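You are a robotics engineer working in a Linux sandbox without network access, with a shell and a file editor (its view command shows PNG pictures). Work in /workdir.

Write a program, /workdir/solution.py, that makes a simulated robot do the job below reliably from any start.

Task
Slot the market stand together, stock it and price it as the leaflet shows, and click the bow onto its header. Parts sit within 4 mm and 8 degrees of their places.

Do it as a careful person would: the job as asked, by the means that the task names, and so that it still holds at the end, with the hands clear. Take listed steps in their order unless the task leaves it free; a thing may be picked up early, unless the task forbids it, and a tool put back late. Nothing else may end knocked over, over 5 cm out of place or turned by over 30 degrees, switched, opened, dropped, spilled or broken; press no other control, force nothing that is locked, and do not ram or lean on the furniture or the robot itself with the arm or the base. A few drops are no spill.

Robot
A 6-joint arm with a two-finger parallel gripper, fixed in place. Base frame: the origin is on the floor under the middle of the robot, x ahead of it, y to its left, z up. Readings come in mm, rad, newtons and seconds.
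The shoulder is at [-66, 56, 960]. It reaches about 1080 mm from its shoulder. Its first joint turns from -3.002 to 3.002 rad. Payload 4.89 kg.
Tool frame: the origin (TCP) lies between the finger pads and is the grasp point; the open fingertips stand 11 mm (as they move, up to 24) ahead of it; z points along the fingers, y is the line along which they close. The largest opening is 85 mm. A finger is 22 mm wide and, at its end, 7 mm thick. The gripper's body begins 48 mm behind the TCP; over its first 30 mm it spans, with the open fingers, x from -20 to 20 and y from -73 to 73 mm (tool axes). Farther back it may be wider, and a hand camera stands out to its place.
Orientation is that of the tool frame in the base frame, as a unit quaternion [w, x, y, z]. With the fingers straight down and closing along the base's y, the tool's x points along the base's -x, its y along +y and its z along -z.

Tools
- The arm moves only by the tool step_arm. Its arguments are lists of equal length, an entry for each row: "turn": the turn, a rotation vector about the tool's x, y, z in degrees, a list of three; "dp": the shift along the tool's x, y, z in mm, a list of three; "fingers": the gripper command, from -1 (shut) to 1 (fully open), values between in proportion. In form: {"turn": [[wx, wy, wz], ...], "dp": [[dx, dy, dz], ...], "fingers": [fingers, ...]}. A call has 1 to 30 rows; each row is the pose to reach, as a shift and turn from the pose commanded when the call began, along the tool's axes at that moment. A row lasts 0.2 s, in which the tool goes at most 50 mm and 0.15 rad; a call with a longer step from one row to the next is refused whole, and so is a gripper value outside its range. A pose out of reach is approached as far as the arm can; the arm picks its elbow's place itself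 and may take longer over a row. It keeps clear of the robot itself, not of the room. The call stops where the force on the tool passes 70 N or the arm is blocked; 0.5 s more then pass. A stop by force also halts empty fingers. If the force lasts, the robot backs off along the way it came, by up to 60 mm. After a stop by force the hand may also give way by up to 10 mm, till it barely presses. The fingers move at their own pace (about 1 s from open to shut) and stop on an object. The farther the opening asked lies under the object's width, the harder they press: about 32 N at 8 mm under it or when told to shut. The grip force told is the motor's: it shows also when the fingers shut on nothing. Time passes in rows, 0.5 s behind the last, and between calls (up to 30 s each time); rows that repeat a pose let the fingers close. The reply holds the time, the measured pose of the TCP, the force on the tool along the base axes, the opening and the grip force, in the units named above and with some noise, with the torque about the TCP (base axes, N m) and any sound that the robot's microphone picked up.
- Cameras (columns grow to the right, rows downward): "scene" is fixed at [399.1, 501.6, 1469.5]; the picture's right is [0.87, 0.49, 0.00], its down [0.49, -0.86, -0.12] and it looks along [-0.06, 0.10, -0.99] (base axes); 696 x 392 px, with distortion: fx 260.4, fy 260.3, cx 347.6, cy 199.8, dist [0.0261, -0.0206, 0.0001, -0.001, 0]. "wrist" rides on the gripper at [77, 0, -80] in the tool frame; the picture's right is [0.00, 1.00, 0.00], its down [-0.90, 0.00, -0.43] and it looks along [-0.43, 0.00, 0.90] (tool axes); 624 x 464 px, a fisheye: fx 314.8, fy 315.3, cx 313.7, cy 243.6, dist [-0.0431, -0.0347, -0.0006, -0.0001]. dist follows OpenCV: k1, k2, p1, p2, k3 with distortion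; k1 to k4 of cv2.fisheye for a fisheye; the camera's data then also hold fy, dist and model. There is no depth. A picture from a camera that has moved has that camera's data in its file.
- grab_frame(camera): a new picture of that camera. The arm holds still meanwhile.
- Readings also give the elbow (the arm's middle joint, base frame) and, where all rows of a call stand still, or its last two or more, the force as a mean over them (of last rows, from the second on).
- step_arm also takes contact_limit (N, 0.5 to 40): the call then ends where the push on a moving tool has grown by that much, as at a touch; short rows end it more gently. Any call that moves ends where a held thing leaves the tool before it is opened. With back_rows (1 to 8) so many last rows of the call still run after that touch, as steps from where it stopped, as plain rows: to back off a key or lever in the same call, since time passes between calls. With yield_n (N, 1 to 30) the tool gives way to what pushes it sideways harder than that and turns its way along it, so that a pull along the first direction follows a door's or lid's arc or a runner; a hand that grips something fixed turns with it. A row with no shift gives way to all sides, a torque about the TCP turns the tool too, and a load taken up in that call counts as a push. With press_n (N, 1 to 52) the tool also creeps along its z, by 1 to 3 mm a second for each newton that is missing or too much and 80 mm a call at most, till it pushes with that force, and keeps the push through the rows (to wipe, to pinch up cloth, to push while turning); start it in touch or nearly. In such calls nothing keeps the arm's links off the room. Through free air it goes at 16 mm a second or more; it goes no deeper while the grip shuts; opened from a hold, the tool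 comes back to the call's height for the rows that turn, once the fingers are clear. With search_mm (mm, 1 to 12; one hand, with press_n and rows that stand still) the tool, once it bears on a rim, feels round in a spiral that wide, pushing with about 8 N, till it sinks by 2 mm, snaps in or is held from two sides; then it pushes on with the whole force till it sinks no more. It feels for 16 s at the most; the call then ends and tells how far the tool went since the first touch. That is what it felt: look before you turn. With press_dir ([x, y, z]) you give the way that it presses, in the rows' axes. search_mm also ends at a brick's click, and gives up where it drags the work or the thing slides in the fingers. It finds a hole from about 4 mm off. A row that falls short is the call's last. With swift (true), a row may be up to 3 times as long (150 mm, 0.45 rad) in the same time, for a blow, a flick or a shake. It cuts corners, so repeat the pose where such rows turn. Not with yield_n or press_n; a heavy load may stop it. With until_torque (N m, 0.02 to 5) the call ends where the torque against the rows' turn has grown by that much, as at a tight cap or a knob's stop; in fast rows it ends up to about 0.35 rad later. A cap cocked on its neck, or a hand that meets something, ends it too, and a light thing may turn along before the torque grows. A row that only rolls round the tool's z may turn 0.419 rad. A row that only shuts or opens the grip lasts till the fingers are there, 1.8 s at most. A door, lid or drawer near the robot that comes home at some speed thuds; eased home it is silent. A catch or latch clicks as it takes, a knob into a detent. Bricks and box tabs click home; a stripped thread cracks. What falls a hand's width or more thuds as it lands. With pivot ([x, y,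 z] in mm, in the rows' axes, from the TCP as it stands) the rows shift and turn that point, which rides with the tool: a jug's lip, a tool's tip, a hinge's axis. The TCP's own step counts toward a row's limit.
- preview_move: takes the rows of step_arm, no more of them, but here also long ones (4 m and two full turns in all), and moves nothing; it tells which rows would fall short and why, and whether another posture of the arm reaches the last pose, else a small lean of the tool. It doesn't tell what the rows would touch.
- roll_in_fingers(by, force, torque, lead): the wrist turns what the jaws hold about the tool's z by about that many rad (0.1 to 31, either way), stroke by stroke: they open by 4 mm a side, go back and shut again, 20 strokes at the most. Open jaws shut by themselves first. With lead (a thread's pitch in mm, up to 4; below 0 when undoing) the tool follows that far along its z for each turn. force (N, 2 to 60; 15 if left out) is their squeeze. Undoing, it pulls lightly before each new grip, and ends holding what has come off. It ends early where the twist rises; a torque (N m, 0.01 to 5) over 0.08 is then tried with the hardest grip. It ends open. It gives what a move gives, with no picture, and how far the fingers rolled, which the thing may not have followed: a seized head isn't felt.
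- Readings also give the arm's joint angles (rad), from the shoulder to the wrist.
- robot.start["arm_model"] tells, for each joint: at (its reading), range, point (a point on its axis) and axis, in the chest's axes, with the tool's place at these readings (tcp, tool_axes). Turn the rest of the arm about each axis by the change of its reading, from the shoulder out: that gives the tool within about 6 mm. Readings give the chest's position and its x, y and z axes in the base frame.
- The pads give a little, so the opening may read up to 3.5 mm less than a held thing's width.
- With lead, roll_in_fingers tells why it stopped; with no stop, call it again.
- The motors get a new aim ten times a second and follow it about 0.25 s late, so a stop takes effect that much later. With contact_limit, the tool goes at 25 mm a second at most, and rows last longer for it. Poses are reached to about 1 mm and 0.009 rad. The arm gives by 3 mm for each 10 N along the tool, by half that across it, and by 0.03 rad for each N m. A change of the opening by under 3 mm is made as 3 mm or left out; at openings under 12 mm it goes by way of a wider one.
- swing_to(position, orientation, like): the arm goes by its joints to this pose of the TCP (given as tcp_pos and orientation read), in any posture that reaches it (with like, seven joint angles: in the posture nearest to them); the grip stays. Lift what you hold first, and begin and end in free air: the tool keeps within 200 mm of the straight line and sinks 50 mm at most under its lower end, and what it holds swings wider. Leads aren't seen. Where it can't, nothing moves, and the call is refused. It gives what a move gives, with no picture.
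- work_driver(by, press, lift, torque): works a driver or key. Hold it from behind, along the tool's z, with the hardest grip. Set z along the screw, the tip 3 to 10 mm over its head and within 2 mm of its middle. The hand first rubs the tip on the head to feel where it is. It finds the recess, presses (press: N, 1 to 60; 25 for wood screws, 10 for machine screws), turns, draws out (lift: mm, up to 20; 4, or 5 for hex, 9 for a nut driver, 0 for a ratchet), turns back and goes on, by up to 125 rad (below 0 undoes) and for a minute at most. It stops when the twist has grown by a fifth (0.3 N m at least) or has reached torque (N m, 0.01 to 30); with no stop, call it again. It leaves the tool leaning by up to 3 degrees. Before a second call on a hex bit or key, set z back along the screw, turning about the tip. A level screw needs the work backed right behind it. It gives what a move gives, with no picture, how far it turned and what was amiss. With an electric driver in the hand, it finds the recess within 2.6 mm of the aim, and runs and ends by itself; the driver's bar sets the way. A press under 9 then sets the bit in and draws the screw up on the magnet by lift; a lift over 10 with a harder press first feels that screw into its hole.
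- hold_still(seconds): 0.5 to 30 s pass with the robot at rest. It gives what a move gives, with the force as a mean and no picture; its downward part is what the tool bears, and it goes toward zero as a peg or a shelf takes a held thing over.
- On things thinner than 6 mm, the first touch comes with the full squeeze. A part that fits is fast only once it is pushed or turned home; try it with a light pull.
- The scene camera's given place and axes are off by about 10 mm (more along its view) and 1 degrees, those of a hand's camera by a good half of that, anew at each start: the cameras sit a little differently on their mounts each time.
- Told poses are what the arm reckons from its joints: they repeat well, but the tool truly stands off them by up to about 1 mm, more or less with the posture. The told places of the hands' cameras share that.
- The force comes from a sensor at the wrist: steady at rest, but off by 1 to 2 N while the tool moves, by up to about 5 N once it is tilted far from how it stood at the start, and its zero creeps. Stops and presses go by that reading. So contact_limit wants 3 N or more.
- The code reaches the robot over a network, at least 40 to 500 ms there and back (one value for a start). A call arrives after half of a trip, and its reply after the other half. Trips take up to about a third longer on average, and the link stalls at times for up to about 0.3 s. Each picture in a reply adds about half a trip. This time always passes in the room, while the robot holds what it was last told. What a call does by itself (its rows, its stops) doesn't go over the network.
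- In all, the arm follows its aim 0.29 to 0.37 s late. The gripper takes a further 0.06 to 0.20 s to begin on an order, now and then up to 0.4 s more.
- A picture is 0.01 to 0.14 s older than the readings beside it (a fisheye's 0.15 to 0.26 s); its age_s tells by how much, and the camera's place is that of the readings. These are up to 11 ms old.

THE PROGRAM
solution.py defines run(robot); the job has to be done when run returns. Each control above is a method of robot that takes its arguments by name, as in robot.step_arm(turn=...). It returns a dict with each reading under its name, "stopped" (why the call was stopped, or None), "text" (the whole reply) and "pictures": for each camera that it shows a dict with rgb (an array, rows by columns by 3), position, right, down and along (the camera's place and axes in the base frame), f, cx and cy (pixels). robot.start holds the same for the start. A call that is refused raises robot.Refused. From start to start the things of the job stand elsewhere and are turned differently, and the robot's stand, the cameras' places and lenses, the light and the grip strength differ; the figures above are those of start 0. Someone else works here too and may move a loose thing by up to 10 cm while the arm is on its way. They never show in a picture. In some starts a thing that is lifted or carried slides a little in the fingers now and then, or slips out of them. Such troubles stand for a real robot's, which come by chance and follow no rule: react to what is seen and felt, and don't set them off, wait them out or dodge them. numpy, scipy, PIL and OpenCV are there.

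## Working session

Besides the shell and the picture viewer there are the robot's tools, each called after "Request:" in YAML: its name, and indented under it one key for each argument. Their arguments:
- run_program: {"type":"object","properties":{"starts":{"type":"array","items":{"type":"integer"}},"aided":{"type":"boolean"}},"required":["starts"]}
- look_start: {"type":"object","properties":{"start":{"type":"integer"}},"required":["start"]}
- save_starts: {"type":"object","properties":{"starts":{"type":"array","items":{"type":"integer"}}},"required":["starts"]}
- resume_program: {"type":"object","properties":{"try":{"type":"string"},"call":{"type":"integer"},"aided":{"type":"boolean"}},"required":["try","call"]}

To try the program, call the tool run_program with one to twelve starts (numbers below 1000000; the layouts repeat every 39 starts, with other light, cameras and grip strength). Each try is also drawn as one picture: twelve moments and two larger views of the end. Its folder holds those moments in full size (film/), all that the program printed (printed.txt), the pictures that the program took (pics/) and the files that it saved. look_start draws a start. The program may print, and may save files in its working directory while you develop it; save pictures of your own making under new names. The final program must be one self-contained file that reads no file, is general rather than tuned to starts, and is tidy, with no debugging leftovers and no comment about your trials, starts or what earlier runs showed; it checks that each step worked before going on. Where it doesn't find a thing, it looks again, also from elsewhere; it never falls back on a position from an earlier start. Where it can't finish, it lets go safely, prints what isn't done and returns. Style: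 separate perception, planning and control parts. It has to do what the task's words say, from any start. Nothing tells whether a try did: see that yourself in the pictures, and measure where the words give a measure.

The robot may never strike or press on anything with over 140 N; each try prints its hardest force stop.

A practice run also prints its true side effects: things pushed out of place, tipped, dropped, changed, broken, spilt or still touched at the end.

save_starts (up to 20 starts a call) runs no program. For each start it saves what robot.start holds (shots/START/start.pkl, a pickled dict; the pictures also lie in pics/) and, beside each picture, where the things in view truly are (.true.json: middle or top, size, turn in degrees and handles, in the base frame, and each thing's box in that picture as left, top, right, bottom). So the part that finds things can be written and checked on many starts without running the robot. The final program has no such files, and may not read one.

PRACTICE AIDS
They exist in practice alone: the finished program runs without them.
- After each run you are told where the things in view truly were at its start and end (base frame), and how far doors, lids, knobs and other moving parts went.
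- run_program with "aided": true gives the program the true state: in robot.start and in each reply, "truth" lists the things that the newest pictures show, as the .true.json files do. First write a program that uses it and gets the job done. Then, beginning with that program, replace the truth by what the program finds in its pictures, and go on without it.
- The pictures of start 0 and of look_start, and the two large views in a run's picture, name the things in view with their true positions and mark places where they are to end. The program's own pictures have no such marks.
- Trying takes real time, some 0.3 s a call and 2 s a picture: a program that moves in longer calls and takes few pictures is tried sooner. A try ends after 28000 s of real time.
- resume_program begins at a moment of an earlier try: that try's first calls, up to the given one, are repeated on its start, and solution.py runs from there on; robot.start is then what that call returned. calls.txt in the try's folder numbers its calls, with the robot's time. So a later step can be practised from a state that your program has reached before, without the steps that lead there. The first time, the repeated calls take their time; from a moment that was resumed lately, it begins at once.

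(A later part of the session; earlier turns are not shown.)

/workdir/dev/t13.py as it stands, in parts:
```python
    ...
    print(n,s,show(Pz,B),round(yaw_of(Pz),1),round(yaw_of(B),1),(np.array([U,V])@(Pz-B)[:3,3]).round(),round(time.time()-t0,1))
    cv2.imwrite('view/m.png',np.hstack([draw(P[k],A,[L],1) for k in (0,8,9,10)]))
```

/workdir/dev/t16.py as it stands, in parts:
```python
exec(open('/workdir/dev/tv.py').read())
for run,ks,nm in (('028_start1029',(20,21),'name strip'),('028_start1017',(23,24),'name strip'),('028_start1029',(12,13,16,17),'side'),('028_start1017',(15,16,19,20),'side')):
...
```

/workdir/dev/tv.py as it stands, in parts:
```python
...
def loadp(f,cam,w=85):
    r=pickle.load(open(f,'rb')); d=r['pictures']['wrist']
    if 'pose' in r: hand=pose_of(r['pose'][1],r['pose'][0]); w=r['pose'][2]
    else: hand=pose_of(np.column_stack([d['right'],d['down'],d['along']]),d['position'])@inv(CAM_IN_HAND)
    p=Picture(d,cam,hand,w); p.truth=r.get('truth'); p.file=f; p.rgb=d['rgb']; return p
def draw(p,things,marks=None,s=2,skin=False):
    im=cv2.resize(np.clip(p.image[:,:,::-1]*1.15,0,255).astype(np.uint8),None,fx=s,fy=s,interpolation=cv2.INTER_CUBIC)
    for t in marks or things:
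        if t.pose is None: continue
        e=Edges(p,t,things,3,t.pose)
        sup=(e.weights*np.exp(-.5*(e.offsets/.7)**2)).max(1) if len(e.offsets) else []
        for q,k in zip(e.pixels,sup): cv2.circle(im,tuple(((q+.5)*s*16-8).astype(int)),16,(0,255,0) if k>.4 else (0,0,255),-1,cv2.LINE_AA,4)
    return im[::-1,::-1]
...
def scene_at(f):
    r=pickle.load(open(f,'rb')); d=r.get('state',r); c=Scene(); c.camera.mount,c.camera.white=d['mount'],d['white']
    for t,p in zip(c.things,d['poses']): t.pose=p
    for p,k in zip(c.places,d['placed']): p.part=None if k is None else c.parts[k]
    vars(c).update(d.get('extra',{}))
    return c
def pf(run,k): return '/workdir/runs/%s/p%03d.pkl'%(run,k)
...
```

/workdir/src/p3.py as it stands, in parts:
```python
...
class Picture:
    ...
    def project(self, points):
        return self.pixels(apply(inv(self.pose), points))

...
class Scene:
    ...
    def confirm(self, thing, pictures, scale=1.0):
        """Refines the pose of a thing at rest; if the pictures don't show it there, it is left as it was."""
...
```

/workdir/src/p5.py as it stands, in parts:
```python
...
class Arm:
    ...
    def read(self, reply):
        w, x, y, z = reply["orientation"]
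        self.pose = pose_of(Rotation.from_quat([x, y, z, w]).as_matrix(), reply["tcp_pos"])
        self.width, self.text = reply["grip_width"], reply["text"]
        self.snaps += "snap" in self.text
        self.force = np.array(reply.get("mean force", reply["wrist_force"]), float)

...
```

Request:
run_program:
  starts: [1068,1056]
  aided: true

```text
start 1068: the program ran to its end; ended at 921 s after 619 calls; force stops 0; side effects: none; picture: runs/029_start1068/film.png
truly, at the start (base frame, mm): plywood stand base middle [474.0, 672.0, 769.0], turned -45.0 degrees; stepped side middle [593.0, 534.0, 884.0], turned -45.0 degrees; stepped side middle [618.0, 508.0, 884.0], turned -45.0 degrees; pink header board middle [804.0, 564.0, 799.0], turned -45.0 degrees; teal name strip middle [783.0, 543.0, 781.0], turned -45.0 degrees; white stand shelf middle [182.0, 816.0, 783.0], turned -49.0 degrees; pink bath fizzer middle [668.0, 396.0, 790.0], turned -45.0 degrees; blue bath fizzer middle [711.0, 352.0, 790.0], turned -45.0 degrees; yellow bath fizzer middle [624.0, 440.0, 790.0], turned -45.0 degrees; yellow price card middle [621.0, 364.0, 792.0], turned -45.0 degrees; white stand shelf middle [262.0, 855.0, 783.0], turned -44.0 degrees; green votive candle middle [777.0, 381.0, 793.0], turned 75.0 degrees; orange votive candle middle [670.0, 486.0, 793.0], turned -45.0 degrees; purple votive candle middle [714.0, 443.0, 793.0], turned -45.0 degrees; green price card middle [661.0, 323.0, 792.0], turned -45.0 degrees; white stand shelf middle [309.0, 928.0, 783.0], turned -49.0 degrees
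truly, at the end (base frame, mm): plywood stand base middle [448.0, 646.0, 769.0], turned -45.0 degrees; stepped side middle [528.0, 567.0, 883.0], turned -45.0 degrees; stepped side middle [368.0, 724.0, 883.0], turned -45.0 degrees; pink header board middle [520.0, 720.0, 992.0], turned -45.0 degrees; teal name strip middle [375.0, 572.0, 794.0], turned -45.0 degrees; white stand shelf middle [403.0, 600.0, 815.0], turned -45.0 degrees; pink bath fizzer middle [346.0, 654.0, 835.0], turned 16.0 degrees; blue bath fizzer middle [384.0, 618.0, 835.0], turned 15.0 degrees; yellow bath fizzer middle [421.0, 581.0, 835.0], turned 15.0 degrees; yellow price card middle [452.0, 538.0, 836.0], turned -45.0 degrees; white stand shelf middle [446.0, 644.0, 850.0], turned -45.0 degrees; green votive candle middle [390.0, 698.0, 872.0], turned 75.0 degrees; orange votive candle middle [427.0, 663.0, 872.0], turned -45.0 degrees; purple votive candle middle [465.0, 625.0, 872.0], turned -46.0 degrees; green price card middle [499.0, 586.0, 871.0], turned -45.0 degrees; white stand shelf middle [490.0, 688.0, 885.0], turned -45.0 degrees
calls 619 pics 99 cpu 41 time 920.7

start 1056: the program ran to its end; ended at 1297 s after 758 calls; force stops 0; side effects: none; picture: runs/029_start1056/film.png
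truly, at the start (base frame, mm): plywood stand base middle [444.0, 542.0, 769.0], turned -40.0 degrees; stepped side middle [559.0, 401.0, 884.0], turned -44.0 degrees; stepped side middle [585.0, 376.0, 884.0], turned -44.0 degrees; pink header board middle [770.0, 434.0, 799.0], turned -44.0 degrees; teal name strip middle [750.0, 413.0, 781.0], turned -44.0 degrees; white stand shelf middle [158.0, 708.0, 783.0], turned -49.0 degrees; pink bath fizzer middle [636.0, 265.0, 790.0], turned -44.0 degrees; blue bath fizzer middle [680.0, 221.0, 790.0], turned -44.0 degrees; yellow bath fizzer middle [591.0, 308.0, 790.0], turned -44.0 degrees; yellow price card middle [590.0, 232.0, 792.0], turned -44.0 degrees; white stand shelf middle [188.0, 789.0, 783.0], turned -48.0 degrees; green votive candle middle [726.0, 269.0, 793.0], turned -44.0 degrees; orange votive candle middle [637.0, 355.0, 793.0], turned -44.0 degrees; purple votive candle middle [682.0, 312.0, 793.0], turned -44.0 degrees; green price card middle [630.0, 192.0, 792.0], turned -44.0 degrees; white stand shelf middle [250.0, 846.0, 783.0], turned -48.0 degrees
truly, at the end (base frame, mm): plywood stand base middle [444.0, 542.0, 769.0], turned -40.0 degrees; stepped side middle [358.0, 613.0, 883.0], turned -40.0 degrees; stepped side middle [530.0, 470.0, 883.0], turned -40.0 degrees; pink header board middle [511.0, 622.0, 992.0], turned -40.0 degrees; teal name strip middle [378.0, 462.0, 794.0], turned -39.0 degrees; white stand shelf middle [404.0, 493.0, 815.0], turned -40.0 degrees; pink bath fizzer middle [344.0, 542.0, 835.0], turned 21.0 degrees; blue bath fizzer middle [384.0, 509.0, 835.0], turned 21.0 degrees; yellow bath fizzer middle [424.0, 476.0, 835.0], turned 21.0 degrees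; yellow price card middle [457.0, 434.0, 836.0], turned -40.0 degrees; white stand shelf middle [444.0, 541.0, 850.0], turned -40.0 degrees; green votive candle middle [384.0, 590.0, 872.0], turned -40.0 degrees; orange votive candle middle [424.0, 557.0, 872.0], turned -39.0 degrees; purple votive candle middle [463.0, 525.0, 872.0], turned -38.0 degrees; green price card middle [499.0, 485.0, 871.0], turned -39.0 degrees; white stand shelf middle [482.0, 589.0, 885.0], turned -39.0 degrees
name strip: the fingers met something
bow: the fingers did not get it
bow: the fingers did not get it
bow: the fingers did not get it
bow: the fingers did not get it
bow: the fingers did not get it
bow: the fingers did not get it
Traceback (most recent call last):
  File "solution.py", line 1578, in run
    try: _run(r)
         ~~~~^^^
  File "solution.py", line 1521, in run
    worker.fill(place)
    ~~~~~~~~~~~^^^^^^^
  File "solution.py", line 1569, in _wfill
    _fill(w, place)
    ~~~~~^^^^^^^^^^
  File "solution.py", line 1512, in fill
    raise Setback("it would not go in")
<run_path>.Setback: it would not go in

calls 758 pics 137 cpu 81 time 1297.2
```

View /workdir/runs/029_start1068/film.png

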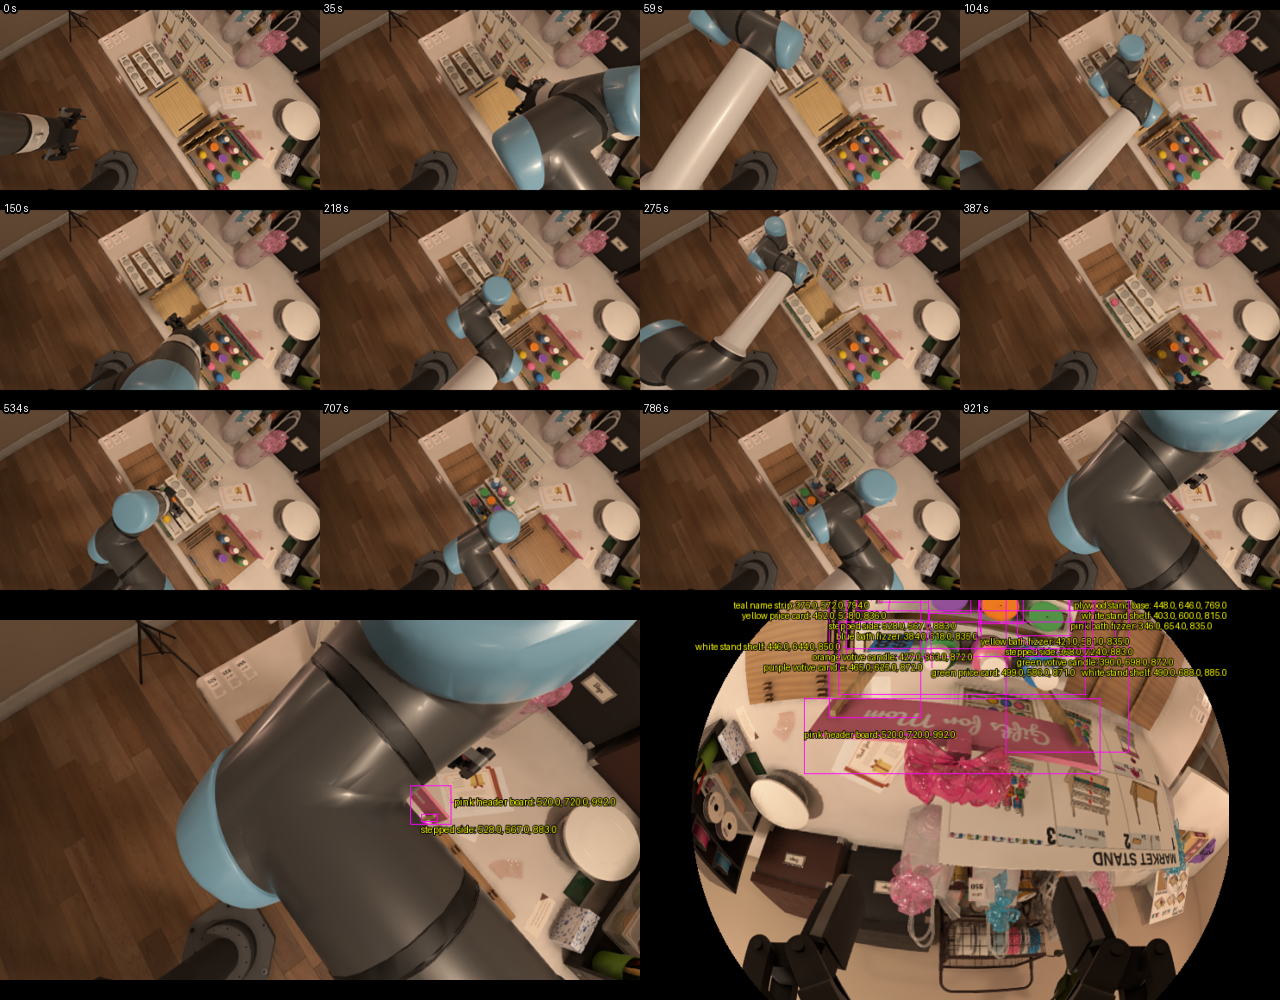

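```bash
cd /workdir && cat > dev/sum.py <<'EOF'
import sys,re
for run in sys.argv[1:]:
    print('==',run); o=''
    for l in open('/workdir/runs/%s/log.txt'%run):
        l=l.rstrip(); s=l.strip(); s2=re.sub(r'\s+',' ',s).replace('[ ','[')
        if s.startswith('MOVE'): print(o); o=re.sub(r'(\.\d)\d+',r'\1',s2[5:]).replace('cost ','c').replace('.]',']').replace('. ',' ')
        elif s.startswith('gripped'): o+=' g'+s2.split(' [')[0].split()[-1]
        elif s.startswith('seat'): o+=' |'+s.split()[3]
        elif s.startswith('wiggle'): o+=' w'+s.split()[1]
        elif s.startswith('firm'): o+=' f'+s.split()[1]
        elif s.startswith('misfit'): o+=' M'+re.sub(r'^misfit \D+','',s2).replace('None ','')
        elif s.startswith('!!'): o+='\n   '+s2[:110]
        elif re.match('DROP|PULL|pulled|pulls|calibrate|Traceback|final|SET',s): o+='\n   '+s2[:150]
    print(o)
EOF
python dev/sum.py 029_start1068 029_start1056
```

```text
== 029_start1068

   calibrate 0.659173846244812 [2. -5.6 6.6] [-0.4 -0.1 -0.1]
   calibrate 0.8563926815986633 [2.3 -5.4 6.4] [-0.4 -0.2 -0.1] 3
right side c0.0 [0 -3 64] 0 20.0 [0 -0 17] g5.9 |0.3 f0.3 M0.65 [0.1 0.6 0.3] [0.1 0. -0. ]
left side c0.0 [0 -3 64] 0 20.0 [0 -0 2] g5.9 |0.3 f0.3 M0.80 [0.3 0.1 0.1] [-0. 0. 0.]
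name strip c7.1 [-9 0 19] 0 20.0 [-1 -5 -78] g5.9 |12.4 w7.1 w2.1 f-0.3 M0.72 0.84 [0.2 -0.3 0.1] [-0.5 -0. -0.1]
middle shelf c0.3 [0 0 1] 0 70.0 [0 -0 -79] g56.0 |0.7 f0.7 M0.91 [0.4 0.2 0.1] [-0. -0.1 -0. ]
   pulls [(100.0, 0, 0), (np.float64(8.246160402775818), 20, 0), (np.float64(8.168329977295503), 40, 0), (np.float64(14.854164454992981), 0, 35)]
   PULL middle shelf 40 cost 0.4 g56.0
   pulled 0.6438561677932739 [0.5 -37.5 -0. ] [0. 0. 0.4] [-0. 0.3 -0. ] [0. 0. 0.4]
front shelf c0.6 [-20 0 1] 0 70.0 [0 -0 -79] g56.0 |1.1 f0.5 M0.90 [0.4 0. -0.2] [0.1 0. -0.1]
back shelf c1.7 [17 0 2] 0 70.0 [3 20 -83] g56.0 |0.6 f0.6 M0.87 [0. 0. 0.2] [0. -0. -0.]
pink fizzer c0.0 [0 0 13] 0 54.0 [0 -0 -4] g39.9 |1.7 f1.7 M0.75 0.99 [-0.3 -0.5 2.2] [-0.2 0.1 60. ]
blue fizzer c1.0 [0 0 13] 0 54.0 [0 -0 53] g39.5 |2.1 f2.1 M0.77 0.99 [-0.5 0.2 2. ] [-0.4 -0.5 60. ]
yellow fizzer c0.7 [0 0 13] 0 54.0 [0 -0 -31] g39.9 |1.6 f1.6 M0.72 0.99 [0.2 -0.2 2. ] [-0.3 -0.3 60. ]
green candle c0.0 [0 0 24] 0 54.0 [0 -0 15] g39.5 |0.4 f0.4 M0.60 0.9 [0.4 -0.7 -0.2] [0.1 -0.1 -0. ]
orange candle c0.7 [0 0 24] 0 54.0 [0 -0 52] g39.5 |0.5 f0.5 M0.58 0.59 [-0.9 -0.3 0.6] [0.2 0.1 -0.1]
purple candle c0.3 [-1 2 24] 0 54.0 [13 8 -32] g39.5 |7.4 w4.5 f1.1 M0.65 0.89 [-0. -0.8 0.5] [0.2 0.1 0. ]
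blue lotion c0.0 [0 0 27] 0 54.0 [0 -0 -26] g39.9 |0.2 f0.2 M0.46 0.76 [-0. -0.3 0.7] [-0.2 0.1 -0. ]
pink lotion c0.2 [0 0 27] 0 54.0 [0 -0 71] g39.5 |1.0 f0.9 M0.38 0.71 [-0.6 0.5 1.1] [-0.5 -0.1 -0. ]
green lotion c0.1 [0 0 27] 0 54.0 [0 -0 -43] g39.9 |0.9 f0.9 M0.41 0.64 [-0.1 0.5 1. ] [0.1 0.3 -0. ]
yellow card c0.5 [0 0 33] 0 16.0 [0 -0 94] g2.1 |0.6 f0.6 M0.80 0.76 [0.2 -1.6 -0.3] [1.1 -0.1 -0.1]
green card c0.5 [0 0 33] 0 16.0 [0 -0 94] g2.1 |1.0 f1.0 M0.73 0.84 [1. -0.7 1. ] [-0.2 -0.4 -0.3]
blue card c0.6 [0 0 33] 0 16.0 [0 -0 94] g2.1 |0.4 f0.4 M0.69 0.85 [0.3 -0.9 0.3] [-0.2 -0.5 -0.4]
   pulls [(np.float64(4.566300469235699), 0, 0)]
header c4.6 [-2 0 36] 9 35.6 [2 15 98] g7.3 |-0.3 f-0.3 M0.80 0.85 [-0.6 -0.3 -0.3] [-0. 0.1 -0.1]
bow c1.6 [5 0 35] 0 47.4 [5 35 -82] g33.2 |5.4 f0.4 |4.0 f0.5 |0.8 f0.2 |2.5 f0.9 |12.6 w11.1 w9.6 f0.3 |2.1
   !! call 614 912.9 [526.2, 713.6, 1066.4] 33.2 heard: snap f0.5 M0.46 0.99 [0. -2.1 0.6] [0.3 1.6 178.8]
== 029_start1056

   calibrate 0.7012122869491577 [-0.3 -4.6 10.7] [-0.2 -0.1 -0.2]
   calibrate 0.8694973587989807 [-0.5 -4.5 10.7] [-0.1 -0.2 -0.2] 3
left side c0.0 [0 -3 64] 0 20.0 [0 -0 9] g6.0 |0.9 f0.8 M0.77 [-0.4 0.4 0.6] [0.2 0. -0.1]
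right side c0.0 [0 -3 64] 0 20.0 [0 -0 -9] g6.0 |0.6 f0.5 M0.79 [0.3 0.1 0.5] [0.1 -0.1 -0.1]
name strip c7.3 [1 0 11] 6 12 [-0 -5 91]
name strip c7.1 [-9 0 19] 3 21.4 [0 -0 91] g6.0 |1.5 f1.4 M0.74 0.81 [-0.2 -0.5 0.6] [-0.8 0.1 -0. ]
middle shelf c0.8 [0 0 1] 0 65.0 [0 -0 -90] g56.0 |0.7 f0.6 M0.88 [0.3 -0.1 0.4] [0. 0. -0.]
   pulls [(np.float64(0.4586373198121186), 0, 0)]
front shelf c0.4 [0 0 1] 0 70.0 [0 -0 -90] g56.0 |0.8 f0.8 M0.87 [0.5 0.4 0.5] [0. 0.1 -0.2]
back shelf c0.6 [-2 0 1] 0 70.0 [-0 15 -90] g56.0 |0.7 f0.7 M0.88 [0.2 0.2 0.5] [0. -0. 0.1]
pink fizzer c0.0 [0 0 13] 0 54.0 [0 -0 -12] g40.0 |2.5 f2.5 M0.80 0.99 [0.7 -0.2 2.2] [-0.4 -0.2 60. ]
blue fizzer c0.7 [0 0 13] 0 54.0 [0 -0 -37] g40.0 |2.0 f2.0 M0.77 0.99 [0.9 -0.3 3. ] [-0.2 0.2 60. ]
yellow fizzer c0.7 [0 0 13] 0 54.0 [0 -0 -42] g40.0 |2.3 f2.3 M0.73 0.99 [1. 0.4 2.1] [-0.3 -0.4 60. ]
green candle c0.3 [-1 2 24] 0 54.0 [14 6 -23] g39.6 |0.5 f0.5 M0.70 0.94 [0.6 -0. -0.2] [0.3 0.5 0. ]
orange candle c1.7 [-1 2 24] 0 54.0 [12 9 -38] g39.6 |1.2 f1.1 M0.61 0.62 [1.3 -0.4 0.4] [0.2 -0.2 0. ]
purple candle c2.2 [0 0 24] 0 54.0 [0 -0 38] g39.6 |0.3 f0.3 M0.65 0.88 [-0.8 -0.4 0.4] [-0.3 -0.2 -0.1]
blue lotion c0.1 [0 0 27] 0 54.0 [0 -0 -34] g40.0 |0.8 f0.8 M0.47 0.75 [-0.9 0.3 1. ] [0.4 0.8 0. ]
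pink lotion c0.1 [0 0 27] 0 54.0 [0 -0 62] g39.6 |1.1 f1.1 M0.39 0.7 [-0.9 0.4 1.3] [-0.6 -0. -0. ]
green lotion c0.1 [0 0 27] 0 54.0 [0 -0 58] g39.6 |0.9 f0.9 M0.46 0.62 [-0.3 0.8 1.4] [0.2 -0.5 -0.1]
yellow card c0.4 [0 0 33] 0 16.0 [0 -0 83] g2.0 |0.5 f0.5 M0.78 0.7 [0.5 -1.9 -0.6] [1.4 -0.1 -0.1]
green card c0.3 [0 0 33] 0 16.0 [0 -0 84] g2.0 |0.8 f0.8 M0.89 0.78 [0.1 -1. 0.9] [-0.8 -0.2 -0.1]
blue card c0.4 [0 0 33] 0 16.0 [0 -0 84] g2.0 |7.7 w0.6 f0.7 M0.80 0.82 [0.3 -1.1 0.9] [-0.4 -0.4 -0.2]
   pulls [(np.float64(0.4562373222331229), 0, 0)]
header c0.5 [0 0 36] 0 20.0 [0 -0 90] g6.0 |25.2 w20.9 w9.4 f0.3 M0.83 0.89 [0.1 -0.3 0.1] [-0. 0.1 -0.2]
bow c6.6 [0 -8 32] 0.0 85 [65 -0 0] g50.4
bow c5.3 [0 -6 30] 0.0 85 [45 -0 0] g50.0
bow c5.3 [0 -5 29] 0.0 85 [35 -0 0] g50.4
bow c4.9 [0 4 28] 0.0 85 [30 -0 0] g50.4
bow c5.6 [0 -6 29] 0.0 85 [40 -0 0] g50.8
bow c5.6 [0 -6 29] 0.0 85 [40 -0 0] g50.4
   Traceback (most recent call last):
```

```bash
cd /workdir && sed -n '/MOVE bow/,$p' runs/029_start1068/log.txt | grep -v "confirm header" | cut -c1-110 | head -48; awk '$1>=560 && $1<=616' runs/029_start1068/steps.txt | grep "contact\|press\|^56[5-9]" | cut -c1-210 | sed 's/stopped in row//; s/rows [0-9]* \[[^]]*\] \[[^]]*\]//'
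```

```text
MOVE bow cost 1.6 [ 5.  0. 35.] 0 47.4 [  5.  35. -82.]
   pic 92 call 559 t 838.3
  confirm bow 0.44 1.0 [-3.6  1.5 -0.8] [-0.8  0.9  2. ]
   pic 93 call 563 t 842.6
  confirm bow 0.38 0.99 [ 1.2 -0.3  0. ] [ 1.  -0.8  0. ]
  confirm bow 0.41 0.99 [ 0.4  0.5 -0.1] [ 0.1 -0.4  1. ]
  gripped bow 33.2 [-0.1  0.1 -0.3] [ 0.1 -0.2  0.2]
   pic 94 call 571 t 859.8
  in hand 0.37 [0.1 0.3 0.2] [0.1 3.4 0.1]
  place moved [-0.1 -0.3  0. ] [-0. -0. -0.]
  seat 0 left 5.4 [0.3 0.2 1.2]
    firm 0.4 [-1.4 -1.2 16.4]
   pic 95 call 579 t 868.4
  in hand 0.37 [0.1 0.2 0.1] [0.  0.5 0.1]
  place moved [-0.  -0.1  0. ] [-0.  0.  0.]
  seat 1 left 4.0 [0.  0.2 1.2]
    firm 0.5 [-2.1 -1.3 15.6]
  seat 2 left 0.8 [-1.4 -0.4  2.8]
    firm 0.2 [-2.7 -1.6 17.8]
   pic 96 call 593 t 884.9
  in hand 0.43 [-0.5  0.2 -0.2] [0.  0.4 0.1]
  place moved [ 0.2  1.  -0. ] [-0.4  0.   0.1]
  seat 3 left 2.5 [0.  0.4 1.9]
    firm 0.9 [-1.3 -1.3  3.5]
   pic 97 call 601 t 894.0
  in hand 0.39 [ 0.5  0.1 -0. ] [0.  0.5 0. ]
  place moved [-0.1  0.5  0. ] [-0.2  0.  -0. ]
  seat 4 left 12.6 [-2.  -2.3 -2.4]
    wiggle 11.1 [-3.5 -3.   1.6]
    wiggle 9.6 [-2.6 -2.4  2.3]
    firm 0.3 [-3.5 -2.7 17.9]
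  seat 5 left 2.1 [0.4 0.7 2.4]
!! call 614 912.9 [526.2, 713.6, 1066.4] 33.2 heard: snap
    firm 0.5 [-0.1  0.1 16.5]
   pic 98 call 619 t 920.7
  misfit bow 0.46 0.99 [ 0.  -2.1  0.6] [  0.3   1.6 178.8]
  confirm bow 0.43 0.99 [-0.4  0.4 -0.1] [0.2 0.  0. ]
561 841.6  0.12 {'contact_limit': 5} -> [705.2, 293.0, 829.4] [0.8, 0.8, 0.8] [-0.15, 0.15, -0.03] 47.2 0.1 
565 845.4  -1.0  -> [706.4, 292.5, 829.3] [0.9, 0.5, 3.1] [-0.05, 0.15, 0.01] 33.2 23.6 
566 846.8  -1.0  -> [706.1, 292.4, 844.3] [0.6, 0.5, -0.7] [-0.01, 0.04, -0.05] 33.2 23.8 
567 848.1  -1.0  -> [706.3, 292.3, 847.1] [1.3, 0.2, -0.2] [-0.02, 0.17, 0.01] 33.2 23.5 
568 854.9  -1.0  -> [555.7, 565.9, 974.4] [0.7, 0.6, 0.1] [-0.07, 0.08, 0.05] 33.2 23.9 
569 858.8  -1.0  -> [523.7, 713.4, 1085.1] [0.4, 0.4, 1.3] [-0.11, -0.04, 0.05] 33.2 23.9 
575 864.6  -1.0 {'contact_limit': 4} -> [523.9, 712.9, 1071.6] [0.3, 0.2, 1.2] [-0.15, -0.03, 0.11] 33.2 23.6  5: the force on the tool changed by
576 866.1  -1.0 {'contact_limit': 16} -> [523.9, 711.5, 1066.6] [-1.4, -1.2, 16.4] [-0.19, 0.22, 0.32] 33.2 24.3 
583 873.5  -1.0 {'contact_limit': 4} -> [524.7, 712.3, 1070.2] [0.0, 0.2, 1.2] [-0.18, -0.02, 0.16] 33.2 24.0  6: the force on the tool changed by
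584 874.9  -1.0 {'contact_limit': 16} -> [524.6, 711.7, 1066.7] [-2.1, -1.3, 15.6] [-0.27, 0.15, 0.27] 33.2 23.7 
589 881.2  -1.0 {'contact_limit': 4} -> [526.1, 710.5, 1067.0] [-1.4, -0.4, 2.8] [-0.42, 0.09, 0.29] 33.2 24.0  6: the force on the tool changed by
590 882.6  -1.0 {'contact_limit': 16} -> [526.5, 710.8, 1066.4] [-2.7, -1.6, 17.8] [-0.31, 0.21, 0.4] 33.2 24.0 
597 890.0  -1.0 {'contact_limit': 4} -> [525.5, 714.1, 1068.2] [0.0, 0.4, 1.9] [-0.17, -0.04, 0.14] 33.2 24.2  6: the force on the tool changed by
598 891.9  -1.0 {'contact_limit': 16} -> [525.7, 714.3, 1066.6] [-1.3, -1.3, 3.5] [-0.22, 0.06, 0.18] 33.2 24.1  3: the force on the tool changed by
605 898.5  -1.0 {'contact_limit': 4} -> [527.2, 715.4, 1078.5] [-2.0, -2.3, -2.4] [-0.31, 0.13, 0.31] 33.2 23.8  3: the force on the tool changed by
606 901.1  -1.0 {'press_n': 4} -> [528.1, 715.6, 1077.0] [-3.5, -3.0, 1.6] [-0.36, 0.16, 0.33] 33.2 24.0 
607 903.6  -1.0 {'press_n': 4} -> [528.2, 715.9, 1075.5] [-2.6, -2.4, 2.3] [-0.34, 0.2, 0.45] 33.2 23.4 
608 905.4  -1.0 {'contact_limit': 16} -> [528.6, 715.5, 1066.2] [-3.5, -2.7, 17.9] [-0.4, 0.23, 0.32] 33.2 23.3 
613 911.6  -1.0 {'contact_limit': 4} -> [525.9, 713.8, 1068.0] [0.4, 0.7, 2.4] [-0.16, -0.11, 0.06] 33.2 24.3  6: the force on the tool changed by
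614 912.9  -1.0 {'contact_limit': 16} -> [526.2, 713.6, 1066.4] [-0.1, 0.1, 16.5] [-0.24, -0.04, 0.1] 33.2 23.7 
```

```bash
cd /workdir && cat > dev/t17.py <<'EOF'
exec(open('/workdir/dev/tv.py').read())
# usage: run name k k k ... : draws the model of a part in pictures, cropped
run,name=sys.argv[1:3]; ims=[]
for k in map(int,sys.argv[3:]):
    c=scene_at(pf(run,k)); p=loadp(pf(run,k),c.camera); ts=[t for t in c.things if any(n in t.name for n in name.split(',')) and t.pose is not None]
    if os.environ.get('FIT'): c.confirm(ts[-1],[p],float(os.environ['FIT']))
    S=int(os.environ.get('S',2)); im=draw(p,c.things,ts,S); q=(np.array([624,464])-p.project(ts[-1].middle))*S; x,y=np.clip(q-300,0,np.array(im.shape[1::-1])-600).astype(int)
    im=im[y:y+600,x:x+600].copy(); cv2.putText(im,str(k),(5,20),0,.7,(255,255,0),2); ims.append(im)
n=3 if len(ims)!=4 else 2
while len(ims)%n and len(ims)>n: ims.append(0*ims[0])
cv2.imwrite('view/m.png',np.vstack([np.hstack(ims[i:i+n]) for i in range(0,len(ims),n)]))
EOF
python dev/t17.py 029_start1068 header,bow 92 93 94 95 97 98
```

```text
(no output)
```

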